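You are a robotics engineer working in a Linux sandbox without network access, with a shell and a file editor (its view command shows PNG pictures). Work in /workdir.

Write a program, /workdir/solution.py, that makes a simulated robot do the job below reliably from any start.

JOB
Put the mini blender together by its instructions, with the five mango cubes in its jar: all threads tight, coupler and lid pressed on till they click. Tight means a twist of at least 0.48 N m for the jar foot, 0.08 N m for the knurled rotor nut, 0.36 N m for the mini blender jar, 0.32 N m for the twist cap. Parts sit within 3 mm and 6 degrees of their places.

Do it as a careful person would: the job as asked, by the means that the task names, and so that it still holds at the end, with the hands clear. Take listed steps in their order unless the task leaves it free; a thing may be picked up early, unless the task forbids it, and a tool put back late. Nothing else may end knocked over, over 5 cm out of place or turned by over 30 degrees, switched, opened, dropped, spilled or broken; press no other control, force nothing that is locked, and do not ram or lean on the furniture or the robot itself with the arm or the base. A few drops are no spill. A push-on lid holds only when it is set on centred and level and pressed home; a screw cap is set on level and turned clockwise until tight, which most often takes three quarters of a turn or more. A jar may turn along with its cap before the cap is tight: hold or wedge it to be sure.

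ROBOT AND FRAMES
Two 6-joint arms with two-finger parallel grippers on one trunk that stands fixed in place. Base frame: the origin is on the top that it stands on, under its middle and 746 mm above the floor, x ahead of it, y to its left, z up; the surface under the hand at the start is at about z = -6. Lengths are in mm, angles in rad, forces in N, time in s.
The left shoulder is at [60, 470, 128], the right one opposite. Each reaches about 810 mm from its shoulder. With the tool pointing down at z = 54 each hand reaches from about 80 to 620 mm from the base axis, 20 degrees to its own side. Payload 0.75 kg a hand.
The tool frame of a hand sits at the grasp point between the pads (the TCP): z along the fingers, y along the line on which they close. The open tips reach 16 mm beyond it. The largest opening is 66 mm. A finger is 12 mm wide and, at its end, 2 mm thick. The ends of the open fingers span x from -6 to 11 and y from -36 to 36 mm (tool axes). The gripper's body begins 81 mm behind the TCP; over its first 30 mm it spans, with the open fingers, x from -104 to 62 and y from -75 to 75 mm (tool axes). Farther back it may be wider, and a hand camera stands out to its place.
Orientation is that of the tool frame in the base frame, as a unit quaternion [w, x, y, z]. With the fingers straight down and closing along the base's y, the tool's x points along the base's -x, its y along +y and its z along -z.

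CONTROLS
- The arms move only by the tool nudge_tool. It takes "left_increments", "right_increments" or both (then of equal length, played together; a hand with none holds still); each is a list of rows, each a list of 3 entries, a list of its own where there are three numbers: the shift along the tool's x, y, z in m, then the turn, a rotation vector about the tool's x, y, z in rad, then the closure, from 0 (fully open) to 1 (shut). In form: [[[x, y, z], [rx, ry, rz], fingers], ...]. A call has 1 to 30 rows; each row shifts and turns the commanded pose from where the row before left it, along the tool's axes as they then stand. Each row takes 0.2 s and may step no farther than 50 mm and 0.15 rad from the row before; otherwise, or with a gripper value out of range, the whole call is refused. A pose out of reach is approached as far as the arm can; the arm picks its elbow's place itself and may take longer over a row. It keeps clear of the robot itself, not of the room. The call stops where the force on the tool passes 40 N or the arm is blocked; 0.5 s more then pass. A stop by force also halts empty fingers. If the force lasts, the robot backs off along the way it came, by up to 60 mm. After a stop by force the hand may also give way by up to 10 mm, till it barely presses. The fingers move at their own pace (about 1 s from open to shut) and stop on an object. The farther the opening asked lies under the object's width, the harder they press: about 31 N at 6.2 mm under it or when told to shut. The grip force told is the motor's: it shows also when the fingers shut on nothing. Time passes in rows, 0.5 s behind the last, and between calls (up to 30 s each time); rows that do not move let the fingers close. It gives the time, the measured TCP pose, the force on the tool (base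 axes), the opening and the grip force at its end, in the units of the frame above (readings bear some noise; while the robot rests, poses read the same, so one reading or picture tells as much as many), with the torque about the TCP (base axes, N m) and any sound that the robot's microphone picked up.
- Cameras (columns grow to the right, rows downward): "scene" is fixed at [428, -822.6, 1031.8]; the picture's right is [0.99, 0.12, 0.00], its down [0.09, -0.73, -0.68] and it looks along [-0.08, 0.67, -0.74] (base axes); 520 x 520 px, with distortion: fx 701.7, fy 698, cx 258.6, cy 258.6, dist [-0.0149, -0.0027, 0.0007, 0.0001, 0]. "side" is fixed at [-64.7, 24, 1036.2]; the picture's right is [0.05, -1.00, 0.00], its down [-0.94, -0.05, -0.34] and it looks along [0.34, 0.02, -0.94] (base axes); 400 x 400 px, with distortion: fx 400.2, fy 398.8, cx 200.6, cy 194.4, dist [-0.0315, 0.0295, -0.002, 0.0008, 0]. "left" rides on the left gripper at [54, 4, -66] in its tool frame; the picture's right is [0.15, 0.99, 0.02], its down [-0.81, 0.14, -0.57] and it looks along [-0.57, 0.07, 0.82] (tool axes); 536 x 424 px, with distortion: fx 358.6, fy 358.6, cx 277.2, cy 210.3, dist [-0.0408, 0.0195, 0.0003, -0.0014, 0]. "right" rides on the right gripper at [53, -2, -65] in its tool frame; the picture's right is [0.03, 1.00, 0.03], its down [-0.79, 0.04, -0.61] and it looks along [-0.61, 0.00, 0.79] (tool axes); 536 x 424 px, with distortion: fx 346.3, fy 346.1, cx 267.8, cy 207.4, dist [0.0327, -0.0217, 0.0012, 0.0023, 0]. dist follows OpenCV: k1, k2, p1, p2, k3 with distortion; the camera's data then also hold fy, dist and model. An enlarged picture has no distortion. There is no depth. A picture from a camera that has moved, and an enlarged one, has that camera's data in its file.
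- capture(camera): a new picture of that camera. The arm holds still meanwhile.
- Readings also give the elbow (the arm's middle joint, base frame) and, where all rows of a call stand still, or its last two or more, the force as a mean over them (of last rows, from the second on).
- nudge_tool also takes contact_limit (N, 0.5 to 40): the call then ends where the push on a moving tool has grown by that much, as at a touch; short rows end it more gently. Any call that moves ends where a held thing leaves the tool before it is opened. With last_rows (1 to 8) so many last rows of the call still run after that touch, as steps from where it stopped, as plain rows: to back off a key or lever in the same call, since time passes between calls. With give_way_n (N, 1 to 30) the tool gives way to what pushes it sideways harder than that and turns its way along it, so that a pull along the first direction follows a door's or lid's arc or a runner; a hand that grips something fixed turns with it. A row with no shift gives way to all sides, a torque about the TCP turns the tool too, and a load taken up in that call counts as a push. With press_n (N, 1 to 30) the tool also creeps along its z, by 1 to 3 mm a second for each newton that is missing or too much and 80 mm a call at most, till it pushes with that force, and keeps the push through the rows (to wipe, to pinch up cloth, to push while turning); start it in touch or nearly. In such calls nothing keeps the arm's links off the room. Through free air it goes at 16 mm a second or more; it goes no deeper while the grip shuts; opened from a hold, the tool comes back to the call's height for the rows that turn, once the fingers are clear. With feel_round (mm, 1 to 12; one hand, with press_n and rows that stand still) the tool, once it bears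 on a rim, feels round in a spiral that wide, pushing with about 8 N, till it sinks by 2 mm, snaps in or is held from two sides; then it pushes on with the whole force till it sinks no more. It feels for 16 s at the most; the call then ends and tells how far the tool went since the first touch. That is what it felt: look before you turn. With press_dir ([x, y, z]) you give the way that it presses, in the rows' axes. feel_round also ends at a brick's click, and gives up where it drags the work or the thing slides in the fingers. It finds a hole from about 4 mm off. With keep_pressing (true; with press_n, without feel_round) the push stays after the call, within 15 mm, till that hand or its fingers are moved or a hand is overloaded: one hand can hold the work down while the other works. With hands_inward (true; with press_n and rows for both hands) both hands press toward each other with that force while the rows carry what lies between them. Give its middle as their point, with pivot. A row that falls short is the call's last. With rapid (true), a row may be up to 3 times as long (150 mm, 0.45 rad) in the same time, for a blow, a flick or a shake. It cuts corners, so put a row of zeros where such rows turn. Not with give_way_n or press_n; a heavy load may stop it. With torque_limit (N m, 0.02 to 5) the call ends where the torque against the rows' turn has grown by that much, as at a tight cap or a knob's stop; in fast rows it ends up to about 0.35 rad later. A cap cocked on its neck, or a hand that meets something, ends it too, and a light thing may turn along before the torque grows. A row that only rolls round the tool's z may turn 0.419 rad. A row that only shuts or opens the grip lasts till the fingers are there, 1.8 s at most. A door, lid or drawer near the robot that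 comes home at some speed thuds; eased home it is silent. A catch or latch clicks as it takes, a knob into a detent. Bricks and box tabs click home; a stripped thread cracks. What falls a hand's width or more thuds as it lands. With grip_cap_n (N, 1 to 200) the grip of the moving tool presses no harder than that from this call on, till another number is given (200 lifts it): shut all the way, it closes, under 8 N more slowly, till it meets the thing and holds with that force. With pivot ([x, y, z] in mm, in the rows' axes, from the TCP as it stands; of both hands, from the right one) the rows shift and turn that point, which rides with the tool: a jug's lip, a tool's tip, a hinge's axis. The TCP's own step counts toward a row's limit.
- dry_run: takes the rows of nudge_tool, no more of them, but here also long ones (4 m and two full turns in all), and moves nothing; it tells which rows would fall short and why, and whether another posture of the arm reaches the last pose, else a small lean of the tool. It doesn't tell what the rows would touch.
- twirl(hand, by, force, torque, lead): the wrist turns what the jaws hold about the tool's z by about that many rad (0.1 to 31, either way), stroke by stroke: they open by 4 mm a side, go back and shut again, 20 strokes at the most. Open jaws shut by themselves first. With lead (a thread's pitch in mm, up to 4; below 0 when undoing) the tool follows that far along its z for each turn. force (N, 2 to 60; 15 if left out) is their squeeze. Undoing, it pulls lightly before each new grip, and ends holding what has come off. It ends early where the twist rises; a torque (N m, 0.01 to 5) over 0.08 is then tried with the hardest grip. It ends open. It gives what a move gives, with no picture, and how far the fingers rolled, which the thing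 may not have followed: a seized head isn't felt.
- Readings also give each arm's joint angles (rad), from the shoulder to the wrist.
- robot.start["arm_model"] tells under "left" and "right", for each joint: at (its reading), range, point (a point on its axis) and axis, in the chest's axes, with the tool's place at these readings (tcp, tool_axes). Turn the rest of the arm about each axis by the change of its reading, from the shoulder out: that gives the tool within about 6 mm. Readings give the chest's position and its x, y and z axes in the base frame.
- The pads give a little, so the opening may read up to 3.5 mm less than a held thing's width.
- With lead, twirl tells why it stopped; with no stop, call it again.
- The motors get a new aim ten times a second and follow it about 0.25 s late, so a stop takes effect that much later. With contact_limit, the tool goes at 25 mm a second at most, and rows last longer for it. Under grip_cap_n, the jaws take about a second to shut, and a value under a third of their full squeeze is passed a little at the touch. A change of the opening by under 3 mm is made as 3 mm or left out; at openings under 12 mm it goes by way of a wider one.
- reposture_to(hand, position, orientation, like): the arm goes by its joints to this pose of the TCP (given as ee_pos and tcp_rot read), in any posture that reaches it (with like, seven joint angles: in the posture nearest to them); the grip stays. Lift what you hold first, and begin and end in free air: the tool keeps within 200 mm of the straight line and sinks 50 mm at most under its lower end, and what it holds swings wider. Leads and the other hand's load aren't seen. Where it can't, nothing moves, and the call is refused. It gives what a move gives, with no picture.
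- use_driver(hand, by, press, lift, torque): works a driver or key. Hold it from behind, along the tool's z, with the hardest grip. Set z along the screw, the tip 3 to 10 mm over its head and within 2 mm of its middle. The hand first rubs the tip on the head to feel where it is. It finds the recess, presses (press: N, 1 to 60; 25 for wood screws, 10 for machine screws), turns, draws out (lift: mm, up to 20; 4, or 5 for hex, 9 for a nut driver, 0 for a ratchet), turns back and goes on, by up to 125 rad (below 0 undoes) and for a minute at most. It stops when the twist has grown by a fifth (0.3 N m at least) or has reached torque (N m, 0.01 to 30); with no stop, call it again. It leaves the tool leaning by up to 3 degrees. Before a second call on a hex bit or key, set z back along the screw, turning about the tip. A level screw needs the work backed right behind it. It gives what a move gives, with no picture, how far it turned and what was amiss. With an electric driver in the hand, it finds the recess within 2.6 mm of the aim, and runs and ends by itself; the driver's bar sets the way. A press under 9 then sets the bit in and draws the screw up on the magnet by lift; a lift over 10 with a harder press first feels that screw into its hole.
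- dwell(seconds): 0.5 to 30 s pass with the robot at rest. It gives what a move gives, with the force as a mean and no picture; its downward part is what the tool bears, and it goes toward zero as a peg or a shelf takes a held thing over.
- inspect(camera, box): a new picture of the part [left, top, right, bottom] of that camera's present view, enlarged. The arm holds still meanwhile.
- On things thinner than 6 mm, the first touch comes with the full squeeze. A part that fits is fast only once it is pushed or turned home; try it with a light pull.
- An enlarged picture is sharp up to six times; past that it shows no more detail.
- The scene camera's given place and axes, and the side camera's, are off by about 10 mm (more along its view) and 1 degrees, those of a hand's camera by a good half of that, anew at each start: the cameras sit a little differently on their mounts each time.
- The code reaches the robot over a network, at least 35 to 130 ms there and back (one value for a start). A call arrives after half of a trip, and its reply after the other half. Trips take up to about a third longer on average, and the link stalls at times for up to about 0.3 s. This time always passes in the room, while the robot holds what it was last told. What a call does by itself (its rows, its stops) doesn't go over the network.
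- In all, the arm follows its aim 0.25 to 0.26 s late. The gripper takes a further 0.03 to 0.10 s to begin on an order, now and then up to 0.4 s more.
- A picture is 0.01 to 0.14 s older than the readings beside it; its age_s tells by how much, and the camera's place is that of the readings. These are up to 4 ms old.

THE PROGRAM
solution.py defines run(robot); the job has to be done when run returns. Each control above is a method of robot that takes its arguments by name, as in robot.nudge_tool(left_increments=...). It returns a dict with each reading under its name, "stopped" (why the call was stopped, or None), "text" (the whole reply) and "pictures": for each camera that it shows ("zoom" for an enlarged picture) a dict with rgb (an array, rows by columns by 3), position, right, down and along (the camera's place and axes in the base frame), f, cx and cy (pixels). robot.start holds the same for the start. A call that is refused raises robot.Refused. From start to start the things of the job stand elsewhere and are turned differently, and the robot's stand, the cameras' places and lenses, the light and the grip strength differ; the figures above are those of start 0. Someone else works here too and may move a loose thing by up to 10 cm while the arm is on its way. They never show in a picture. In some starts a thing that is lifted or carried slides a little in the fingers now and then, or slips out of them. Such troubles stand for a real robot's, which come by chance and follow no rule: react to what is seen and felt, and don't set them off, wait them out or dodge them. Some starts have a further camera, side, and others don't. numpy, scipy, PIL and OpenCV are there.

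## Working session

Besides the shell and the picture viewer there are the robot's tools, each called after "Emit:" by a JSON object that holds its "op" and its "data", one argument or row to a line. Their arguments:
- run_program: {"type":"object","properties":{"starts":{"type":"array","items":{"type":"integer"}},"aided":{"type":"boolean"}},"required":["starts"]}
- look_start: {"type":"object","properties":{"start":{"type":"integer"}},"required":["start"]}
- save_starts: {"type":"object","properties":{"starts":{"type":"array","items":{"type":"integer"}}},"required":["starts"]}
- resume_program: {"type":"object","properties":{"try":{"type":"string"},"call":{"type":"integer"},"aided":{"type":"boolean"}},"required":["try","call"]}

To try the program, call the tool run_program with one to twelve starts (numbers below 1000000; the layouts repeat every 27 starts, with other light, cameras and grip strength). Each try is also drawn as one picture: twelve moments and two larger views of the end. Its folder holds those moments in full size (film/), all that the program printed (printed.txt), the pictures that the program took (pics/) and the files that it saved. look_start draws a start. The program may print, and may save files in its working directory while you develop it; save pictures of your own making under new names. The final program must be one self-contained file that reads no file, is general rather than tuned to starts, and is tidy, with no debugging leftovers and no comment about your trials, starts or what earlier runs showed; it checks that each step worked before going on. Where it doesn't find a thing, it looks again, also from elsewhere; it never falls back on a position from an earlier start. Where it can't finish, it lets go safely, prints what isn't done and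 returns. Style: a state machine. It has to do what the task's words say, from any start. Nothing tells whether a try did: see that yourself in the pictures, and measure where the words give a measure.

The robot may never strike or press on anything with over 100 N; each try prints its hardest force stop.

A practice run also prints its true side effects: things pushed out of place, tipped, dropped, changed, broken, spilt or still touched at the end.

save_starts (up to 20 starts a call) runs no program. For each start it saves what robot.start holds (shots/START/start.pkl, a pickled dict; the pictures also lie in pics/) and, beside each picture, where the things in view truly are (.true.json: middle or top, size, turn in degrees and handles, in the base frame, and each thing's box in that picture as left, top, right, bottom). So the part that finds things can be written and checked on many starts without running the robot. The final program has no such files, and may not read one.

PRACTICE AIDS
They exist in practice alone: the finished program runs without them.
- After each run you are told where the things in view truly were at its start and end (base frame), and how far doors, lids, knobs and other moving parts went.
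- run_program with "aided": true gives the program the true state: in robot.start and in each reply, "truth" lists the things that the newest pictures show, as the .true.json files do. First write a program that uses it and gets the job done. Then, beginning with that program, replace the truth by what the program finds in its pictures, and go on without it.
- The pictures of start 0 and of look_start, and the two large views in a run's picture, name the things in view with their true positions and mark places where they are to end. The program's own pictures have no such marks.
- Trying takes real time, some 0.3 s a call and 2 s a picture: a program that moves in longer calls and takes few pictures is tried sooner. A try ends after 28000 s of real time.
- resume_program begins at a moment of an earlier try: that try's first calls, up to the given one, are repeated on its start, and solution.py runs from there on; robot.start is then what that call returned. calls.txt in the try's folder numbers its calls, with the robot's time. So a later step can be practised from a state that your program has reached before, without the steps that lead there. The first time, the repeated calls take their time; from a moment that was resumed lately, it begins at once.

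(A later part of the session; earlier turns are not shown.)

```bash
cd /workdir && cat src/p10_vision.py src/p40_survey.py
```

```text
# ---------------------------------------------------------------- fitting shapes to pictures

# What an edge looks like: the colour channel that grows across it, from inside to outside.
LIGHTER, REDDER, WARMER = np.eye(3)
ANY = np.zeros(3)
OPPONENT = np.array([[1 / 3, 1, 0.5], [1 / 3, -1, 0.5], [1 / 3, 0, -1]], np.float32)


class View:
    """A picture with its camera; frame is where the camera is believed to be."""

    def __init__(self, picture):
        self.rgb = picture["rgb"]
        axes = np.array([picture["right"], picture["down"], picture["along"]]).T
        self.frame = pose(rot(rotvec(axes)), picture["position"])
        self.focal = np.array([picture["f"], picture.get("fy", picture["f"])])
        self.centre = np.array([picture["cx"], picture["cy"]])
        self.dist = np.asarray(picture.get("dist", np.zeros(5)), float)
        self.size = np.array(self.rgb.shape[1::-1])
        self.blockers = []                  # bodies that hide things, with their poses
        self.colours = self.rgb.astype(np.float32) + 20
        self._blurred = {}

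    @property
    def eye(self):
        return self.frame[:3, 3]

    def pixels(self, points):
        local = (points - self.eye) @ self.frame[:3, :3]
        depth = np.maximum(local[..., 2], 1.0)
        x, y = local[..., 0] / depth, local[..., 1] / depth
        k1, k2, p1, p2, k3 = self.dist
        r2 = np.minimum(x * x + y * y, 2.0)
        gain = 1 + r2 * (k1 + r2 * (k2 + r2 * k3))
        flat = [x * gain + 2 * p1 * x * y + p2 * (r2 + 2 * x * x),
                y * gain + 2 * p2 * x * y + p1 * (r2 + 2 * y * y)]
        return np.stack(flat, -1) * self.focal + self.centre

    def on_level(self, pixel, height):
        """Where the ray through a pixel meets a level plane."""
        flat = (np.asarray(pixel, float) - self.centre) / self.focal
        flat = cv2.undistortPoints(flat.reshape(1, 1, 2), np.eye(3), self.dist).ravel()
        ray = self.frame[:3, :3] @ np.r_[flat, 1]
        return self.eye + ray * (height - self.eye[2]) / ray[2]

    def density(self, point):
        """Pixels per millimetre at a point."""
        return self.focal[0] / max((point - self.eye) @ self.frame[:3, 2], 30.0)

    def holds(self, pixels, margin=2):
        within = (pixels > margin) & (pixels < self.size - 1 - margin)
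        return within[..., 0] & within[..., 1]

    def sees(self, points):
        clear = self.holds(self.pixels(points))
        for body, frame in self.blockers:
            back = inverse(frame)
            clear &= ~body.hides(apply(back, points), apply(back, self.eye))
        return clear

    def sample(self, pixels, blur):
        """The colour channels at an array of pixels (rows by columns by 2)."""
        step = round(2 * np.log2(max(blur, 0.7)))
        if step not in self._blurred:
            self._blurred[step] = cv2.GaussianBlur(self.colours, (0, 0), 2 ** (step / 2))
        return cv2.remap(self._blurred[step], np.clip(pixels, -9, 9999).astype(np.float32), None,
                         cv2.INTER_LINEAR, borderMode=cv2.BORDER_REPLICATE)


class Block:
    """A convex body: the planes of its faces, and points spread over its skin."""

    def __init__(self, corners, margin=0.0):
        hull = ConvexHull(corners)
        self.faces = np.unique(hull.equations.round(6), axis=0) - [0, 0, 0, margin]
        pairs = {tuple(sorted((face[k], face[k - 1]))) for face in hull.simplices for k in range(3)}
        self.skin = np.vstack([np.linspace(start, end, int(np.linalg.norm(end - start) / 14) + 2)
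                               for start, end in hull.points[sorted(pairs), :]])

    def hides(self, points, eye):
        outside = points @ self.faces[:, :3].T + self.faces[:, 3]
        rate = (eye - points) @ self.faces[:, :3].T + 1e-9
        enter = np.where(rate < 0, -outside / rate, 0).max(1)
        leave = np.where(rate > 0, -outside / rate, 1).min(1)
        return np.maximum(enter, 0) < leave


def silhouette(corners, eye, count=64):
    """Points and tangents along the outline of a convex body."""
    ray = unit(eye - corners.mean(0))
    flat = (corners - eye) @ swing(UP, ray)
    flat = flat[:, :2] / -flat[:, 2:]
    order = ConvexHull(flat).vertices
    order = np.r_[order, order[0]]
    way = np.r_[0, np.linalg.norm(np.diff(flat[order], axis=0), axis=1).cumsum()]
    share, index = np.modf(np.interp((np.arange(count) + 0.5) / count * way[-1], way, np.arange(len(way))))
    start, end = corners[order[index.astype(int)]], corners[order[index.astype(int) + 1]]
    return start + share[:, None] * (end - start), unit(end - start)


class Shape(NamedTuple):
    """The edges of a part that stands on its origin, with z up.

    walls:    (r, z, r, z) stretches of its round section, which hide edges behind them
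    rings:    (r, z, look) circles
    flanks:   (r, z, r, z, look) stretches of wall whose outline shows
    lines:    (start, end, look) straight edges; outside is to their right, seen from above
    rods:     (start, end, radius, look) round bars whose outline shows
    lumps:    (corners, look) convex bodies whose outline shows
    period:   the turn after which it looks the same again, unless it is round
    enough:   the share of its edges that a picture has to bear out
    vague:    by how much its radius may seem larger or smaller
    faint:    the contrast at which an edge counts half
    blur:     over how many pixels the picture's grain is evened out
    """

    walls: tuple = ()
    rings: tuple = ()
    flanks: tuple = ()
    lines: tuple = ()
    rods: tuple = ()
    lumps: tuple = ()
    period: float = 0.0
    enough: float = 0.55
    vague: float = 0.12
    faint: float = 0.008
    scale: float = 1.0
    blur: float = 1.0

    def sized(self, scale):
        return self._replace(scale=scale)

    def hides(self, points, eye):
        points, eye = points / self.scale, eye / self.scale
        hidden = np.zeros(len(points), bool)
        ray = unit(eye - points)
        for r0, z0, r1, z1 in self.walls:
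            z1 += 1e-3 * (z1 == z0)
            slope = (r1 - r0) / (z1 - z0)
            radius, growth = r0 + slope * (points[:, 2] - z0), slope * ray[:, 2]
            a = (ray[:, :2] ** 2).sum(1) - growth ** 2 + 1e-12
            b = (points[:, :2] * ray[:, :2]).sum(1) - radius * growth
            square = b * b - a * ((points[:, :2] ** 2).sum(1) - radius ** 2)
            for sign in (-1, 1):
                way = (-b + sign * np.sqrt(np.abs(square))) / a
                z = points[:, 2] + way * ray[:, 2]
                hidden |= (square > 0) & (way > 0.8) & ((z - z0) * (z - z1) <= 0)
        return hidden

    def edges(self, eye):
        """Points on the edges seen from the eye: positions, tangents, looks and edge numbers."""
        lines, near = list(self.lines), eye / self.scale
        pieces = [(*silhouette(corners, near), look) for corners, look in self.lumps]
        for r, z, look in self.rings:
            angle = np.linspace(0, 2 * np.pi, int(np.clip(20 * np.sqrt(r), 24, 130)), endpoint=False)
            cos, sin = np.cos(angle), np.sin(angle)
            pieces.append((np.c_[r * cos, r * sin, z + 0 * cos], np.c_[-sin, cos, 0 * cos], look))
        for r0, z0, r1, z1, look in self.flanks:
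            ratio = (r0 + (r1 - r0) * (near[2] - z0) / (z1 - z0)) / (np.hypot(*near[:2]) + 1e-9)
            for side in (-1, 1) if abs(ratio) < 0.8 else ():
                out = heading(bearing(near) + side * np.arccos(ratio))
                lines.append((*[r0 * out + z0 * UP, r1 * out + z1 * UP][::side], look))
        for start, end, radius, look in self.rods:
            out = radius * unit(np.cross(np.subtract(end, start), near - start))
            lines += [(start + out, end + out, look), (end - out, start - out, look)]
        for start, end, look in lines:
            run = np.subtract(end, start, dtype=float)
            count = int(np.clip(np.linalg.norm(run), 3, 24))
            along = (np.arange(count)[:, None] + 1) / (count + 1)
            pieces.append((start + along * run, np.tile(unit(run), (count, 1)), look))
        number = np.repeat(np.arange(len(pieces)), [len(piece[0]) for piece in pieces])
        points = np.vstack([piece[0] for piece in pieces]) * self.scale
        tangents = np.vstack([piece[1] for piece in pieces])
        looks = np.array([piece[2] for piece in pieces])[number]
        shown = ~self.hides(points, eye)
        return points[shown], tangents[shown], looks[shown], number[shown]

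    @property
    def points(self):
        return self._replace(walls=()).edges(1e3 * UP)[0]

    @property
    def radius(self):
        return np.hypot(*self.points[:, :2].T).max()

    def turns(self, step):
        """Turns about z that try all the ways it can stand, moving its edges by about this step."""
        count = int(self.period * self.radius / step) + 1
        return [spin(self.period * k / count) for k in range(count)]


class Trace:
    """The visible edges of a shape at a pose, as they fall in a view."""

    def __init__(self, view, shape, frame, most=2000):
        edges = shape.edges(apply(inverse(frame), view.eye))
        shown = view.sees(apply(frame, edges[0]))
        thinned = np.flatnonzero(shown)[::shown.sum() // most + 1]
        self.local, tangents, self.looks, self.number = (column[thinned] for column in edges)
        self.view, self.frame, self.share = view, frame, shown.sum() / max(len(shown), 1)
        self.points = apply(frame, self.local)
        self.pixels = view.pixels(self.points)
        ahead = unit(view.pixels(apply(frame, self.local + 0.1 * tangents)) - self.pixels)
        self.normals = np.c_[-ahead[:, 1], ahead[:, 0]]

    def rates(self):
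        """How far each edge point moves outward in the picture per unit of the shape's twist."""
        steps = [axis + 0 * self.local for axis in np.eye(3)] + [np.cross(axis, self.local) for axis in np.eye(3)]
        moved = self.view.pixels(apply(self.frame, self.local + 1e-3 * np.array(steps)))
        return 1e3 * ((moved - self.pixels) * self.normals).sum(2).T

    def contrast(self, change):
        """The strength of colour changes (edge points by any by 3) as each edge expects them."""
        signed = np.einsum("nkc,nc->nk", change, self.looks)
        return np.where(self.looks.any(1)[:, None], signed, np.sqrt(np.einsum("nkc,nkc->nk", change, change)))

    def nearest_edges(self, reach, faint, blur):
        """For each point the offset of the likeliest edge within reach (px), and its weight."""
        step = max(blur, reach / 10)
        offsets = np.arange(-round(reach / step) - 2, round(reach / step) + 3) * step
        colours = self.view.sample(self.pixels[:, None] + offsets[:, None] * self.normals[:, None], step)
        change = np.gradient(colours, axis=1) / colours.mean(1, keepdims=True) @ OPPONENT * max(1, 1 / step)
        mixed = 2 * change
        for way in (-1, 1):
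            joined = np.roll(self.number, way) == self.number
            mixed += np.where(joined[:, None, None], np.roll(change, way, 0), change)
        strength = self.contrast(mixed / 4)
        before, here, after = strength[:, :-2], strength[:, 1:-1], strength[:, 2:]
        merit = np.sqrt(np.maximum(here, 0)) * (here >= before) * (here >= after)
        merit *= np.exp(-(offsets[1:-1] / reach) ** 2)
        best = np.arange(len(merit)), merit.argmax(1)
        bend = np.maximum(2 * here[best] - before[best] - after[best], 1e-9)
        fine = np.clip((after[best] - before[best]) / (2 * bend), -0.5, 0.5)
        weight = (merit[best] > 0) * here[best] ** 2 / (here[best] ** 2 + faint ** 2)
        return offsets[1:-1][best[1]] + fine * step, weight

    def agreement(self, shifts, blur, faint):
        """How well the edges match the picture (up to 1) with the shape moved by each shift."""
        pixels = self.view.pixels(self.points[:, None] + shifts)
        across = self.normals[:, None] * max(blur, 1.0)
        along = across[..., ::-1] * [1, -1]
        ratios = (self.view.sample(pixels + way, blur) / self.view.sample(pixels - way, blur) for way in (across, along))
        out, side = (self.contrast(np.log(ratio) @ OPPONENT) / 2 for ratio in ratios)
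        match = (out * np.abs(out) - side ** 2 * ~self.looks.any(1)[:, None]) / (out ** 2 + side ** 2 + faint ** 2)
        return (match * self.view.holds(pixels)).mean(0)


class Estimate:
    """A pose, and the covariance of its shift and turn along the base's axes."""

    def __init__(self, frame, doubt, support=0.0):
        self.frame = frame
        self.doubt = np.diag(np.square(doubt, dtype=float)) if np.ndim(doubt) == 1 else doubt
        self.support = support              # the share of edges that bear it out

    @property
    def place(self):
        return self.frame[:3, 3]

    def agrees(self, other):
        """Whether another estimate may be of the same place."""
        between = other.place - self.place
        return between @ np.linalg.solve((self.doubt + other.doubt)[:3, :3] + np.eye(3), between) < 14

    def refined(self, other):
        """This estimate and another one together; the turn about z is the other's."""
        lean = swing(self.frame[:3, 2], other.frame[:3, 2])
        gain = self.doubt @ np.linalg.inv(self.doubt + other.doubt)
        step = gain @ np.r_[other.place - self.place, rotvec(lean)]
        frame = pose(rot(step[3:] * [1, 1, 0]) @ lean.T @ other.frame[:3, :3], self.place + step[:3])
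        return Estimate(frame, self.doubt - gain @ self.doubt, max(self.support, other.support))


def unseen(guess):
    """An estimate that tells nothing."""
    return Estimate(guess, [1e3] * 6)


def fused(own, other, offset=1.2):
    """Two arms' estimates of the same things together; the other's may all be off by about this offset."""
    weights = [np.linalg.inv((mine.doubt + theirs.doubt)[:3, :3]) for mine, theirs in zip(own, other)]
    pull = sum(weight @ (mine.place - theirs.place) for weight, mine, theirs in zip(weights, own, other))
    across = shift(*np.linalg.solve(sum(weights) + np.eye(3) / offset ** 2, pull))
    return [mine.refined(Estimate(across @ theirs.frame, theirs.doubt, theirs.support))
            for mine, theirs in zip(own, other)]


def rotated(doubt, axes):
    return block_diag(axes, axes) @ doubt @ block_diag(axes, axes).T


def fit(view, shape, guess, spread, reach=3.0, anchor=None):
    """Pull a shape onto the edges within reach (mm); spread is how far its twist may stray from the anchor.

    Returns its pose, the information matrix of that, the share of edges found, and the edges."""
    frame, anchor = guess, guess if anchor is None else anchor
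    prior = np.diag(1 / np.square(spread))
    for remaining in (1, 0.8, 0.6, 0.4, 0.25, 0.15, 0, 0):
        trace = Trace(view, shape, frame)
        if len(trace.points) < 20 or trace.share < 0.2:
            return guess, np.zeros((6, 6)), 0.0, trace
        density = view.density(trace.points.mean(0))
        span = max(remaining * reach * density, 0.5 * density, 4 * shape.blur)
        offset, weight = trace.nearest_edges(span, shape.faint, shape.blur)
        rates, strayed, step = trace.rates(), twist_of(inverse(anchor) @ frame), np.zeros(6)
        for width in (1.0, 0.6, 0.4, 0.3):
            agree = weight / (1 + ((offset - rates @ step) / (width * span)) ** 2) ** 2
            weighted = rates.T * agree / (0.5 * span) ** 2
            step = np.linalg.solve(weighted @ rates + prior, weighted @ offset - prior @ strayed)
        frame = frame @ motion(step)
    return frame, weighted @ rates, np.mean(weight * (np.abs(offset - rates @ step) < 0.4 * span)), trace


def grid(radius, step):
    """Points of a square grid within a circle."""
    line = np.arange(-(radius // step), radius // step + 1) * step
    points = np.stack(np.meshgrid(line, line, [0]), -1).reshape(-1, 3)
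    return points[np.linalg.norm(points, axis=1) <= radius]


def search(view, shape, guesses, shifts, step, faint=0.01, count=3):
    """The best few poses among the guesses moved by the shifts, with their scores."""
    found = []
    for guess in guesses:
        trace = Trace(view, shape, guess, 160)
        if len(trace.points) < 12:
            continue
        blur = 0.6 * step * view.density(trace.points.mean(0))
        likely = shifts
        if len(shifts) > 1000:
            likely = shifts[np.argsort(-Trace(view, shape, guess, 24).agreement(shifts, blur, faint))[:1000]]
        scores = trace.agreement(likely, blur, faint)
        found += [(scores[k], shift(*likely[k]) @ guess) for k in np.argsort(-scores)[:8 * count]]
    best = []
    for score, frame in sorted(found, key=lambda item: -item[0]):
        if len(best) < count and all(np.linalg.norm((frame - other)[:3, 3]) > 2.5 * step for _, other in best):
            best.append((score, frame))
    return best


def match(view, shape, guesses, radius, tilt=0.01):
    """The best estimate for a shape within a radius (mm) and a tilt (rad) of one of some guesses."""
    guess, spread = guesses[0], [radius, radius, radius, tilt, tilt, 0.15 if shape.period else 1e-4]
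    ray = unit(apply(guess, shape.points.mean(0)) - view.eye)
    fits, starts, span = [fit(view, shape, guess, spread, 1.5)], guesses, radius
    while span > 1.4:
        step = max(span / 10, 0.4)
        starts = [shift(*depth * span * ray) @ start for start in starts for depth in (-0.5, 0, 0.5)]
        for _, start in search(view, shape, starts, grid(span, step) @ swing(UP, ray).T, step, count=4):
            anchor = min(guesses, key=lambda other: np.abs(other - start)[:3, :3].sum())
            fits += [fit(view, shape, start, spread, reach * step, anchor) for reach in (1.5, 4)]
        frame, information, support, trace = max(fits, key=lambda found: found[2])
        starts, span = [frame], span / 4
    if not support:
        return Estimate(guess, spread)
    doubt = 4 * np.linalg.inv(information + np.diag(1 / np.square(spread)))
    lever, height = np.eye(6), trace.local[:, 2].mean()
    lever[0, 4], lever[1, 3] = -height, height
    doubt = rotated(doubt + lever @ np.diag([0.3, 0.3, 0.4, 0.004, 0.004, 0.01]) ** 2 @ lever.T, frame[:3, :3])
    misjudged_size = (frame[:3, 3] - view.eye) * shape.vague / np.median(np.hypot(*trace.local[:, :2].T))
    doubt[:3, :3] += np.outer(misjudged_size, misjudged_size)
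    return Estimate(frame, doubt, support)


# ---------------------------------------------------------------- the hand cameras and self-calibration

class Camera:
    """The camera that rides on an arm."""

    def __init__(self, arm, other_arm):
        self.arm, self.other_arm = arm, other_arm
        self.lens = View(arm.link.robot.start["pictures"][arm.name])
        self.given = inverse(arm.read_pose) @ self.lens.frame       # its pose in the tool frame, as told
        self.mount = self.given
        self.errors = np.zeros(6)
        self.joints = arm.joints                                    # at its last picture

    def place(self, joints, errors=None, arm_errors=None):
        return self.arm.true_pose(joints, arm_errors) @ motion(self.errors if errors is None else errors) @ self.mount

    def covers(self, points, tool):
        """The share of some points that lie within its picture with the tool at a pose."""
        self.lens.frame = tool @ self.mount
        return self.lens.sees(points).mean()

    def look(self, points=None, margin=0.0, behind=()):
        """A new view: the whole picture, or the part around some points, enlarged."""
        if points is None:
            picture = self.arm.link.call("capture", camera=self.arm.name)["pictures"][self.arm.name]
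        else:
            box = self.box(np.vstack([points + way for way in ball(0, margin)]))
            picture = self.arm.link.call("inspect", camera=self.arm.name, box=box)["pictures"]["zoom"]
        view = View(picture)
        self.joints = self.arm.backward(view.frame @ inverse(self.given))
        view.frame = self.place(self.joints)
        view.blockers = [*self.arm.bodies()[:2], *self.other_arm.bodies(), *behind]
        return view

    def box(self, points):
        self.lens.frame = self.place(self.arm.joints)
        size = self.lens.size
        pixels = np.clip(self.lens.pixels(points), 0, size)
        half = size / 2 * np.clip((np.ptp(pixels, axis=0) / size).max(), 1 / 6, 1)
        middle = np.clip((pixels.min(0) + pixels.max(0)) / 2, half, size - half)
        return [int(round(edge)) for edge in np.r_[middle - half, middle + half]]

    def look_for(self, shape, guess, radius, tilt=0.01, any_turn=False, behind=()):
        """Where a shape is near a guess. If it is not seen there, the estimate has no support and tells nothing."""
        points, guesses = apply(guess, shape.points), [guess]
        if self.covers(points, self.arm.frame) > 0.25:
            if any_turn:
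                points = apply(guess, drum(shape.radius, 0, shape.points[:, 2].max()))
                guesses = [guess @ turn for turn in shape.turns(max(3, radius / 4))]
            view = self.look(points, radius + 3, behind)
            found = match(view, shape, guesses, radius, tilt)
            #D seen(self, view, shape, guess, found, radius, tilt, any_turn)
            if found.support > shape.enough:
                return found
        return unseen(guess)

    def find_mount(self):
        """Place the camera by the outline of the open fingers; returns the covariance left, or None."""
        view = self.look()
        view.frame, view.blockers = self.given, []
        outline, spread = fingers_outline(self.arm.opening), np.array([5, 5, 8, 0.007, 0.007, 0.007])
        depths = [shift(*depth * view.frame[:3, 2]) for depth in np.arange(-27, 28, 3)]
        starts = search(view, outline, depths, grid(18, 1) @ view.frame[:3, :3].T, 1, 0.03, 6)
        fits = [fit(view, outline, start, spread, anchor=np.eye(4)) for _, start in starts]
        frame, information, support, _ = max(fits, key=lambda found: found[2])
        #D log('mount', self.arm.name, round(support, 2), frame[:3, 3]); draw(view, [(outline, frame)], 'mount')
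        if support < 0.88:
            return None
        self.mount = inverse(frame) @ self.given
        return np.linalg.inv(information / 4 + np.diag(spread ** -2.0)) + np.diag([0.3, 0.1, 0.3, 0, 0, 0]) ** 2


class Survey:
    """Least squares over sightings of upright parts, for the errors of the arms and cameras,
    the size of the parts and the places where they stand."""

    def __init__(self, arms):
        self.sightings, self.slots = [], {}
        self.values, self.expected, self.prior = np.zeros(0), np.zeros(0), np.zeros((0, 0))
        self.unknown("scale", [1.0], np.diag([0.025]) ** 2)
        for arm in arms:
            self.unknown(arm, np.zeros(9), np.diag([0.014, 0.008, 0.01, 0.05, 0.05, 0.05, 3, 3, 2]) ** 2)

    def unknown(self, key, value, covariance):
        self.slots[key] = len(self.values) + np.arange(len(value))
        self.values, self.expected = np.r_[self.values, value], np.r_[self.expected, value]
        self.prior = block_diag(self.prior, np.linalg.inv(covariance))

    def __getitem__(self, key):
        return self.values[self.slots[key]]

    @property
    def scale(self):
        return self["scale"][0]

    @staticmethod
    def misfit(sighting, values):
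        """How far a sighted part is from standing upright at its landmark."""
        seen = sighting["seen"]
        camera = sighting["camera"].place(sighting["joints"], values[4:10], values[10:])
        frame = camera @ pose(seen[:3, :3], seen[:3, 3] * values[0])
        return np.r_[frame[:3, 3] - values[1:4], -frame[1, 2], frame[0, 2]]

    def linearise(self, sighting):
        values = self.values[sighting["slots"]]
        here = self.misfit(sighting, values)
        sighting["rates"] = np.array([self.misfit(sighting, values + 1e-5 * axis) - here
                                      for axis in np.eye(len(values))]).T / 1e-5

    def add(self, landmark, camera, found):
        """Take in what a camera has just seen; False if it does not agree with the sightings so far."""
        if landmark not in self.slots:
            self.unknown(landmark, found.place, np.eye(3) * 100 ** 2)
        seen, noise = inverse(camera.place(camera.joints)) @ found.frame, found.doubt[:5, :5]
        slots = np.concatenate([self.slots[key] for key in ("scale", landmark, camera, camera.arm)])
        sighting = dict(camera=camera, joints=camera.joints, slots=slots, weight=np.linalg.inv(noise),
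                        seen=pose(seen[:3, :3], seen[:3, 3] / self.scale))
        self.linearise(sighting)
        doubt = np.linalg.inv(self.normal_equations()[0])[np.ix_(slots, slots)]
        misfit = self.misfit(sighting, self.values[slots])
        if misfit @ np.linalg.solve(sighting["rates"] @ doubt @ sighting["rates"].T + noise, misfit) > 40:
            return False
        self.sightings.append(sighting)
        self.solve()
        self.linearise(sighting)
        return True

    def normal_equations(self):
        matrix, pull = self.prior.copy(), self.prior @ (self.expected - self.values)
        for sighting in self.sightings:
            slots, rates = sighting["slots"], sighting["rates"]
            misfit = self.misfit(sighting, self.values[slots])
            weight = sighting["weight"] / np.sqrt(1 + misfit @ sighting["weight"] @ misfit / 10)
            matrix[np.ix_(slots, slots)] += rates.T @ weight @ rates
            pull[slots] -= rates.T @ weight @ misfit
        return matrix, pull

    def solve(self):
        for _ in range(4):
            self.values = self.values + np.linalg.solve(*self.normal_equations())
        for key in self.slots:
            if isinstance(key, (Arm, Camera)):
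                key.errors = self[key]
```

```bash
cd /workdir && cat tools/s.sh tools/sum.sh; cat tools/dev.py; cat src/dev0.py; grep -n "ring" runs/054_start48/printed.txt | head -60
```

```text
#!/bin/bash
# s.sh run from to [width]: all lines incl. travel, squeezed
awk -v a=$2 -v b=$3 '{n=substr($1,2)+0; if(n>=a && n<=b) print}' /workdir/runs/$1/dev.txt | sed -E 's/ +/ /g; s/\[ /[/g; s/ \]/]/g; s/\. / /g; s/\.\]/]/g; s/ real [0-9]+s cpu [0-9]+s//; s/\.0,/,/; s/\.0\]/]/; s/ \(the readings are.*//; s/(tight|loose) \[.*((\([^()]*\), ){5}\([^()]*\)\])/\1 ... \2/' | grep -v '>> nudge_tool stopped' | cut -c1-${4:-220}
#!/bin/bash
# sum.sh runprefix : troubles and end of each try
for d in /workdir/runs/$1*; do echo "-- $(basename $d): $(grep '==' $d/dev.txt | tail -1)"; grep -e '!!' -e Error $d/dev.txt | sed -E 's/; the commanded pose is now the measured one//; s/!! //' | cut -c1-150; done


# ---------------------------------------------------------------- DEV HARNESS (not in the final program)
import pickle, sys, os, types, time, builtins, traceback
np.set_printoptions(precision=2,suppress=True,linewidth=240)
TRUE={BASE:'mini blender base',COUPLER:'drive coupler',FOOT:'jar foot',ROTOR:'four-winged rotor',NUT:'knurled rotor nut',RING:'sealing ring',JAR:'mini blender jar',LID:'mini blender lid',CAP:'twist cap',CUBE:'mango cube'}
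SKIP=[]; TW=[]; SPY=None; LOGF=None; RESUME=None; STOP=None; FIX=None; T0=time.time()
class Done(Exception): pass
def log(*a):
    if LOGF is None: return builtins.print(*a)
    builtins.print(f'[{SPY.n}]',*a,file=LOGF,flush=True)
def print(*a,**k):
    builtins.print(*a,**k)
    if LOGF: log('!!',*a)
class Spy:
    def __init__(s,robot,n=0):
        s.r=robot; s.start=robot.start; s.Refused=robot.Refused; s.n=n; s.truth={}; s.cubes=[]; s.note(robot.start); s.f=open('log.pkl','wb'); s.v=open('views.pkl','wb'); s.pics=0; s.t=0
    def note(s,r):
        for t in r.get('truth') or []:
            s.truth[t['name']]=t
            if t['name']=='mango cube': s.cubes=[c for c in s.cubes if np.linalg.norm(np.subtract(c['centre'],t['centre']))>12]+[t]
    def __getattr__(s,name):
        def f(**k):
            r=getattr(s.r,name)(**k); s.n+=1; s.note(r); s.pics+=name in('inspect','capture'); s.t=r.get('time_s',s.t)
            pickle.dump((s.n,name,k,{a:b for a,b in r.items() if a not in('pictures','text')}),s.f); s.f.flush()
            known=('time_s','left_','right_','chest','truth','pictures','text','stopped','left joints','right joints','stops so far','head pan')
            ex={a:b for a,b in r.items() if not a.startswith(known)}
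            if r['stopped'] or (ex and name not in('inspect','capture')): log('   >>',name,r['stopped'] or '',ex or '')
            return r
        return f
def true_frame(t):
    c=np.array(t['centre'],float); c[2]-=t['size'][2]/2; y=np.radians(t['yaw']); c[2]=(c[2]+t['foot_top_z'][0])/2
    if t['name']=='mini blender jar': c-=heading(y)*(t['size'][0]-t['size'][1])/2
    return pose(rot(y*UP),c)
def off(part,frame):
    T=SPY.cubes if part is CUBE else [SPY.truth[TRUE[part]]] if TRUE[part] in SPY.truth else []
    if not T: return f'at {frame[:3,3].round(1)}'
    return f'at {frame[:3,3].round(1)} off {min((frame[:3,3]-true_frame(t)[:3,3] for t in T),key=np.linalg.norm).round(1)}'
def truly(part):
    t,b=SPY.truth.get(TRUE[part]),SPY.truth.get(TRUE[BASE])
    if not t or not b: return ''
    l=SPY.truth.get(TRUE[LID]) if part is CAP else None
    return f"TRUE {((true_frame(t)-true_frame(b))[:3,3]-part.seat*JOB.room.scale*UP).round(1)} yaw {t['yaw']:.0f} tilt {t['tilt']} base yaw {b['yaw']:.0f} tilt {b['tilt']} {b['centre'][:2]}"+(f" lid yaw {l['yaw']:.0f}" if l else '')
def measured(job,expected,own,other,part,seat):
    rel=lambda a,b:f'{(a.place-b.place).round(1)}({a.support:.2f})' if a.support else '--'
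    log('  measure',job.part.name,'rel',(part.place-seat.place).round(1),'tilt',np.degrees(part.frame[:2,2]).round(1),'| moved',(part.place-expected.place).round(1),'own',rel(own[0],part),rel(own[1],seat),'other',rel(other[0],part),rel(other[1],seat),truly(job.part))
def named(o):
    for k,v in globals().items():
        if v is o: return k
class _P(pickle.Pickler):
    def persistent_id(s,o):
        if o is SPY: return 'robot'
        if isinstance(o,(type,types.FunctionType)) and globals().get(o.__name__) is o and o.__module__==_P.__module__: return o.__name__
        if isinstance(o,(Part,Block)): return named(o)
        if isinstance(o,np.ndarray) and o.size>100000: return 'None'
class _U(pickle.Unpickler):
    def persistent_load(s,p): return SPY if p=='robot' else globals().get(p)
def keep(view,**k):
    B=[(b.faces,f) if isinstance(b,Block) else (b,f) for b,f in view.blockers]
    _P(SPY.v).dump(dict(n=SPY.n,pic=SPY.pics-1,frame=view.frame,blockers=B,truth=dict(SPY.truth),cubes=SPY.cubes,state=STATE,part=JOB.to_do and JOB.part,built=list(JOB.room.built),scale=JOB.room.scale,**k)); SPY.v.flush()
def seen(camera,view,shape,guess,found,radius,tilt,any_turn):
    kind=[p for p in TRUE if p.shape.rings is shape.rings and p.shape.lumps is shape.lumps]
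    keep(view,kind=kind[0] if kind else None,shape=None if kind else shape,guess=guess,found=found,args=(radius,tilt,any_turn),hand=camera.arm.name)
    if found.support<shape.enough: log('   unseen',camera.arm.name,kind[0].name if kind else 'stack',round(found.support,2))
def scanned(view,centre,hints): keep(view,kind='scan',centre=centre,hints=hints)
def draw(view,items,name): pass
def enter(job,state):
    global JOB,STATE
    JOB=job; STATE=state.__name__
    os.makedirs('ck',exist_ok=True)
    if not os.path.exists(f'ck/{SPY.n}.pkl'):
        with open(f'ck/{SPY.n}.pkl','wb') as f: _P(f).dump((job,state.__name__))
    tag=f"{job.part.name if job.to_do else ''}:{STATE}"
    log('==',tag,f'sim {SPY.t:.0f}s real {time.time()-T0:.0f}s cpu {time.process_time():.0f}s')
    if STOP and STOP in tag and SPY.n>(RESUME[1] if RESUME else 0): raise Done
def run(robot):
    global SPY,LOGF
    LOGF=open('dev.txt','w'); SPY=Spy(robot,RESUME[1] if RESUME else 0)
    if RESUME:
        job,state=_U(open(f'/workdir/runs/{RESUME[0]}/ck/{RESUME[1]}.pkl','rb')).load()
        if FIX: state=FIX(job) or state
    else:
        job,state=Job(SPY),'calibrate'
        for p in SKIP: job.to_do.remove(p)
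    try: job.work(getattr(job,state))
    except Done: pass
    except Exception: log(traceback.format_exc()); raise
"""Early exploration helpers."""
import numpy as np, pickle
from scipy.spatial.transform import Rotation as Rot
np.set_printoptions(precision=2,suppress=True,linewidth=200)
def rot(v): return Rot.from_rotvec(np.asarray(v,float)).as_matrix()
def rotvec(R): return Rot.from_matrix(R).as_rotvec()
def pose(R=None,p=(0,0,0)):
    T=np.eye(4); T[:3,3]=p
    if R is not None: T[:3,:3]=R
    return T
DOWN=np.diag([-1.,1,-1])
def tool(p,yaw=0,lean=0,az=None):
    az=yaw if az is None else az
    return pose(rot(lean*np.array([np.sin(az),-np.cos(az),0]))@rot([0,0,yaw])@DOWN,p)
J6=[0,1,3,4,5,6]
class Chain:
    def __init__(s,m,chest=(0,0,128)):
        s.at=np.array(m['at'])[J6]; s.range=np.array(m['range'])[J6]
        s.point=np.array(m['point'])[J6]+chest; s.axis=np.array(m['axis'])[J6]; s.axis/=np.linalg.norm(s.axis,axis=1)[:,None]
        s.home=pose(Rot.from_matrix(np.array(m['tool_axes']).T).as_matrix(),np.array(m['tcp'])+chest)
    def fk(s,q,full=False):
        T=np.eye(4); P=[];A=[]
        for p,a,R in zip(s.point,s.axis,rot(s.axis*(q-s.at)[:,None])):
            P.append(T[:3,:3]@p+T[:3,3]);A.append(T[:3,:3]@a)
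            T=T@pose(R,p-R@p)
        T=T@s.home
        if not full: return T
        P=np.array(P);A=np.array(A)
        return T,np.vstack([np.cross(A,T[:3,3]-P).T,A.T]),P,A
    def ik(s,T,q):
        q=np.array(q,float); W=np.array([1,1,1,200,200,200.])
        for i in range(40):
            C,J,_,_=s.fk(q,True)
            e=np.r_[T[:3,3]-C[:3,3],rotvec(T[:3,:3]@C[:3,:3].T)]*W
            if np.linalg.norm(e)<.01: break
            J=J*W[:,None]
            d=np.linalg.solve(J.T@J+25*np.eye(6),J.T@e)
            q=np.clip(q+d/max(1,abs(d).max()/.4),s.range[:,0],s.range[:,1])
        return q,np.linalg.norm(e)
class Bot:
    def __init__(s,robot):
        s.r=robot; s.last=dict(robot.start); s.log=[('start',{},robot.start)]
        s.chain={h:Chain(robot.start['arm_model'][h]) for h in('left','right')}
        s.cmd={h:s.T(h) for h in('left','right')}; s.cl={h:0 for h in s.cmd}
    def T(s,h):
        w,x,y,z=s.last[h+'_tcp_rot']; return pose(Rot.from_quat([x,y,z,w]).as_matrix(),s.last[h+'_ee_pos'])
    def q(s,h): return np.array(s.last[h+'_joint angles'])[J6]
    def call(s,n,**k):
        r=getattr(s.r,n)(**k); s.last.update(r); r['cmd']={h:v.copy() for h,v in s.cmd.items()}; s.log.append((n,k,r)); return r
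    def rows(s,h,T,step=35,turn=.14):
        C=s.cmd[h]; w=rotvec(C[:3,:3].T@T[:3,:3]); d=T[:3,3]-C[:3,3]
        n=int(max(1,np.ceil(np.linalg.norm(d)/step),np.ceil(np.linalg.norm(w)/turn)))
        out=[[((C[:3,:3]@rot(w*i/n)).T@d/n/1000).tolist(),(w/n).tolist(),s.cl[h]] for i in range(n)]
        s.cmd[h]=T.copy(); return out
    def go(s,h,*Ts,step=35,turn=.14,**k):
        rows=[r for T in Ts for r in s.rows(h,T,step,turn)]+[[[0,0,0],[0,0,0],s.cl[h]]]*2
        for i in range(0,len(rows),30):
            r=s.call('nudge_tool',**{h+'_increments':rows[i:i+30]},**k)
            if r['stopped']: print('STOP',r['stopped']); break
        return r
    def grip(s,h,c,**k):
        s.cl[h]=c; return s.go(h,**k)
    def save(s): pickle.dump(s.log,open('log.pkl','wb'))
1:sealing ring, check: it does not sit right
2:sealing ring, check: it does not sit right
3:sealing ring, check: it does not sit right
4:sealing ring, check: it does not sit right
5:sealing ring, check: it does not sit right
6:sealing ring, check: it does not sit right
7:sealing ring, check: it does not sit right
8:sealing ring, check: it does not sit right
9:sealing ring, check: it does not sit right
10:sealing ring, check: it does not sit right
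11:Not done: sealing ring, jar, mango cube, mango cube, mango cube, mango cube, mango cube, lid, twist cap
```

```bash
cd /workdir && grep -n "== sealing ring" runs/054_start48/dev.txt | head -8; a=$(grep "== sealing ring:find" runs/054_start48/dev.txt | head -1 | sed -E 's/\[([0-9]+)\].*/\1/'); tools/s.sh 054_start48 $a $((a+62)) 260; cat tools/lib.py; cat tools/pick.py
```

```text
313:[547] == sealing ring:find sim 1016s real 1384s cpu 116s
319:[551] == sealing ring:pick sim 1031s real 1394s cpu 117s
327:[568] == sealing ring:place sim 1054s real 1413s cpu 118s
331:[579] == sealing ring:check sim 1069s real 1449s cpu 123s
335:[586] == sealing ring:recover sim 1077s real 1463s cpu 125s
336:[586] == sealing ring:review sim 1077s real 1463s cpu 125s
351:[595] == sealing ring:find sim 1103s real 1491s cpu 127s
360:[602] == sealing ring:pick sim 1114s real 1502s cpu 128s
[547] measure rotor nut rel [0 0.1 -0.2] tilt [-0.6 0] | moved [0.7 0.5 0.3] own [0.3 0.1 -0.2](0.88) [0.1 0 -0.4](0.97) other [-3.7 -4.1 4.2](0.82) [0.2 1.2 0.9](0.89) TRUE [0 0 0.1] yaw -105 tilt 0 base yaw 65 tilt 0 [410, 37]
[547] == rotor nut:go_on sim 1016s
[547] == sealing ring:find sim 1016s
[547] face left [449.46 386.81 30.03] 224.0 [0.05 -1] [-0 0 0 0]
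[547] travel left [436.2 428.93 166.84] level 200 spare 4 gap 25 27
[549] face left [449.83 385.91 31] 224.0 [0.05 1] [-0 0 0 0]
[549] travel left [408.82 364.53 167.12] level 0 spare 60 gap 90 25
[551] located sealing ring at [449.8 386.1 28.2] off [-0.2 -0.9 2.2]
[551] == sealing ring:pick sim 1031s
[551] plan sealing ring left lean 0.0 merit 0.3
[551] face right [407.99 35.74 116.33] 320 [0.5 0] [0.1 0 0 0]
[551] travel right [290.18 -134.99 232.63] level 0 spare 91 gap 121 1
[553] seat at [408.8 36.4 -1.6] off [-1.2 -0.6 1.1] 0.88
[553] travel left [481.52 377.62 52.18] level 0 spare 4 gap 20 30
[556] take sealing ring at [449.8 385.8 27.8] off [-0.2 -1.2 1.8] 0.85
[567] gripped 5.0 6.0 [0.4 0.3 0.7] [0.4 0.4 0.9]
[568] == sealing ring:place sim 1054s
[568] travel left [382.17 55.65 139.97] level 200 spare 4 gap 1 47
[574] measure sealing ring rel [0.3 1.5 34.4] tilt [0.4 0.1] | moved [0.5 1.4 -0] own [-0.1 0.1 -0.2](0.78) [0.1 0 -0.3](0.89) other [0.8 0.5 1.1](0.98) [1 0.7 0.9](0.87) TRUE [0 1 33.8] yaw -114 tilt 0 base yaw 65 tilt 0 [410, 37]
[579] measure sealing ring rel [0.1 0.6 21.4] tilt [-0 0.2] | moved [-1 -0.2 1.1] own [-0.8 0.3 1](0.76) [0.5 0.1 -0.8](0.85) other [2.6 2.1 -0.8](0.95) [1.5 1.1 0.1](0.89) TRUE [0 0 20.8] yaw -114 tilt 0 base yaw 65 tilt 0 [410, 37]
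[579] == sealing ring:check sim 1069s
[585] unseen right sealing ring 0.47
[586] measure sealing ring rel [-1.1 1.2 -2.8] tilt [2.3 3.1] | moved [-0.4 0.9 -3.4] own [-0 0 -0.1](0.56) [0.1 0 -0.4](0.81) other -- [0.7 0.8 0.8](0.75) TRUE [3 -1 43.8] yaw -113 tilt 0 base yaw 65 tilt 0 [410, 37]
[586] !! sealing ring, check: it does not sit right
[586] == sealing ring:recover sim 1077s
[586] == sealing ring:review sim 1077s
[586] travel left [309.9 400 298] level 0 spare 4 gap 15 22
[587] face right [408.16 35.65 116.33] 280 [0.8 0] [-0 0 0 0]
[587] travel right [302.07 -119.82 177.26] level 0 spare 60 gap 90 6
[589] seat at [409.5 36.4 -1.6] off [-0.5 -0.6 1.1] 0.83
[589] face left [409.49 36.42 109.53] 224.0 [0.05 -1] [0.1 0 0 0]
[589] travel left [417.23 88.03 243.49] level 0 spare 68 gap 98 13
[590] >> nudge_tool {'heard': 'thud'}
[591] unseen left sealing ring 0.42
[591] face left [409.49 36.42 109.53] 224.0 [0.05 1] [0.1 0 0 0]
[591] travel left [355.74 56.02 241.42] level 0 spare 47 gap 77 24
[593] unseen left sealing ring 0.43
[593] face left [409.49 36.42 109.53] 224.0 [0.05 0] [0.1 0 0 0]
[593] travel left [377.9 88.68 239.68] level 0 spare 48 gap 78 12
[595] unseen left sealing ring 0.38
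[595] == sealing ring:find sim 1103s
[595] face left [409.49 36.42 28.81] 330 [0 0] [0.1 0 0 0]
[595] travel left [351.31 117.58 257.4] level 0 spare 69 gap 99 2
[598] hint sealing ring 0.94 0.83 at [388.1 143.5 -3] off [-1.9 -1.5 -0]
[598] face left [388.15 143.47 0.17] 224.0 [0.05 -1] [-0 0 0 0]
[598] travel left [399.81 186.06 136.98] level 0 spare 49 gap 79 12
[600] face left [388.94 143.46 0.93] 224.0 [0.05 1] [-0 0 0 0]
[600] travel left [342.87 147.55 137.05] level 0 spare 18 gap 48 24
[602] located sealing ring at [388.9 143.8 -1.9] off [-1.1 -1.2 1.1]
[602] == sealing ring:pick sim 1114s
[602] plan sealing ring left lean -0.1 merit 0.25
[602] face right [409.49 36.42 116.33] 280 [0.8 0] [-0 0 0 0]
[602] travel right [303.23 -118.94 177.26] level 0 spare 59 gap 89 1
[604] seat at [409.2 36.7 -1.6] off [-0.8 -0.3 1.1] 0.84
[604] travel left [357.79 154.47 22.59] level 0 spare 4 gap 9 11
[606] take sealing ring at [389 144.2 -2.1] off [-1 -0.8 0.9] 0.81
import sys,glob,pickle,json,os,time
import numpy as np
for _f in sorted(glob.glob('/workdir/src/p[0-9]*.py'))+['/workdir/tools/dev.py']: exec(compile(open(_f).read(),_f,'exec'))
sys.path.insert(0,'/workdir/tools')
from truth import truth
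from PIL import Image
SC=[1.036,0.99,0.975,1.,0.986,1.026,0.964,1.008,0.997,0.997,0.966,0.966,1.031,0.975,1.031,1.031,1.011,0.986,0.966,0.984,1.017,0.994,1.017,1.01,1.023,1.017,0.982]
def load(f):
    p=json.load(open(f+'.json')); p['rgb']=np.array(Image.open(f+'.png').convert('RGB')); return p
def overlay(view,items,k=1,crop=None,text='',gamma=.75):
    im=cv2.resize(((view.rgb/255.)**gamma*255).astype(np.uint8),None,fx=k,fy=k,interpolation=cv2.INTER_CUBIC); P=[]
    for (shape,frame),col in zip(items,[(0,255,0),(0,255,255),(255,0,255),(255,255,0)]*29):
        t=Trace(view,shape,frame); p=(t.pixels+.5)*k-.5; P.append(p)
        for x,y in np.round(p).astype(int): im[y:y+1+(k>1),x:x+1+(k>1)]=col
    if crop and len(np.vstack(P)):
        P=np.vstack(P); c=(P.min(0)+P.max(0))/2; r=np.ptp(P,axis=0).max()*.6+4
        M=np.array([[crop/2/r,0,crop/2-c[0]*crop/2/r],[0,crop/2/r,crop/2-c[1]*crop/2/r]])
        im=cv2.warpAffine(im,M,(crop,crop),flags=cv2.INTER_AREA)
    cv2.putText(im,text,(2,12),0,.42,(255,255,0))
    return im
def sheet(ims,cols,out='/tmp/m.png'):
    h=max(i.shape[0] for i in ims); w=max(i.shape[1] for i in ims); cols=min(cols,len(ims))
    W=np.zeros((h*((len(ims)+cols-1)//cols),w*cols,3),np.uint8)
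    for k,i in enumerate(ims): W[h*(k//cols):h*(k//cols)+i.shape[0],w*(k%cols):w*(k%cols)+i.shape[1]]=i
    Image.fromarray(W).save(out)
def rundir(run): return glob.glob(f'/workdir/runs/{run}')[0]
def runs(pat): return [os.path.basename(d) for d in sorted(glob.glob(f'/workdir/runs/{pat}'))]
def _all(f):
    f=open(f,'rb')
    while True:
        try: yield _U(f).load()
        except EOFError: return
def readlog(run): return list(_all(rundir(run)+'/log.pkl'))
def loadck(run,n): return _U(open(f'{rundir(run)}/ck/{n}.pkl','rb')).load()[0]
class Rec(dict):
    __getattr__=dict.get
    @property
    def view(o):
        v=View(load(o.file)); v.frame=o.frame
        for b,f in o.blockers:
            if isinstance(b,np.ndarray): B=Block.__new__(Block); B.faces=b; b=B
            v.blockers.append((b,f))
        return v
    @property
    def sh(o): return o.shape or o.kind.shape.sized(o.scale)
def views(run):
    R=[Rec(o) for o in _all(rundir(run)+'/views.pkl')]
    F=sorted(glob.glob(rundir(run)+'/pics/*.png'),key=lambda f:int(os.path.basename(f).split('_')[0]))
    F=F[-sum(l[1] in('capture','inspect') for l in readlog(run)):]
    for o in R: o['file']=F[o.pic][:-4]; o['run']=run
    return R
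import re
def gauge(r): return np.array(re.findall(r'survey right.*off \[(.*?)\]',open(rundir(r)+'/dev.txt').read())[-1].split(),float)
# pick.py size cols run:call ... : overlays of single looks
exec(open('/workdir/tools/lib.py').read())
size=int(sys.argv[1]); ims=[]
for a in sys.argv[3:]:
    r,n=a.split(':')
    for o in views(r):
        if o.n==int(n):
            im=overlay(o.view,[(p.shape.sized(o.scale),f) for _,p,f in o.hints] if o.kind=='scan' else [(o.sh,o.found.frame)],k=2)
            im=cv2.resize(im,None,fx=size/im.shape[1],fy=size/im.shape[1],interpolation=cv2.INTER_AREA)
            cv2.putText(im,f"{a} {o.hand} {getattr(o.kind,'name',o.kind)} {o.found.support if o.found else 0:.2f}",(2,12),0,.45,(255,0,0)); ims.append(im)
sheet(ims,int(sys.argv[2]))
```

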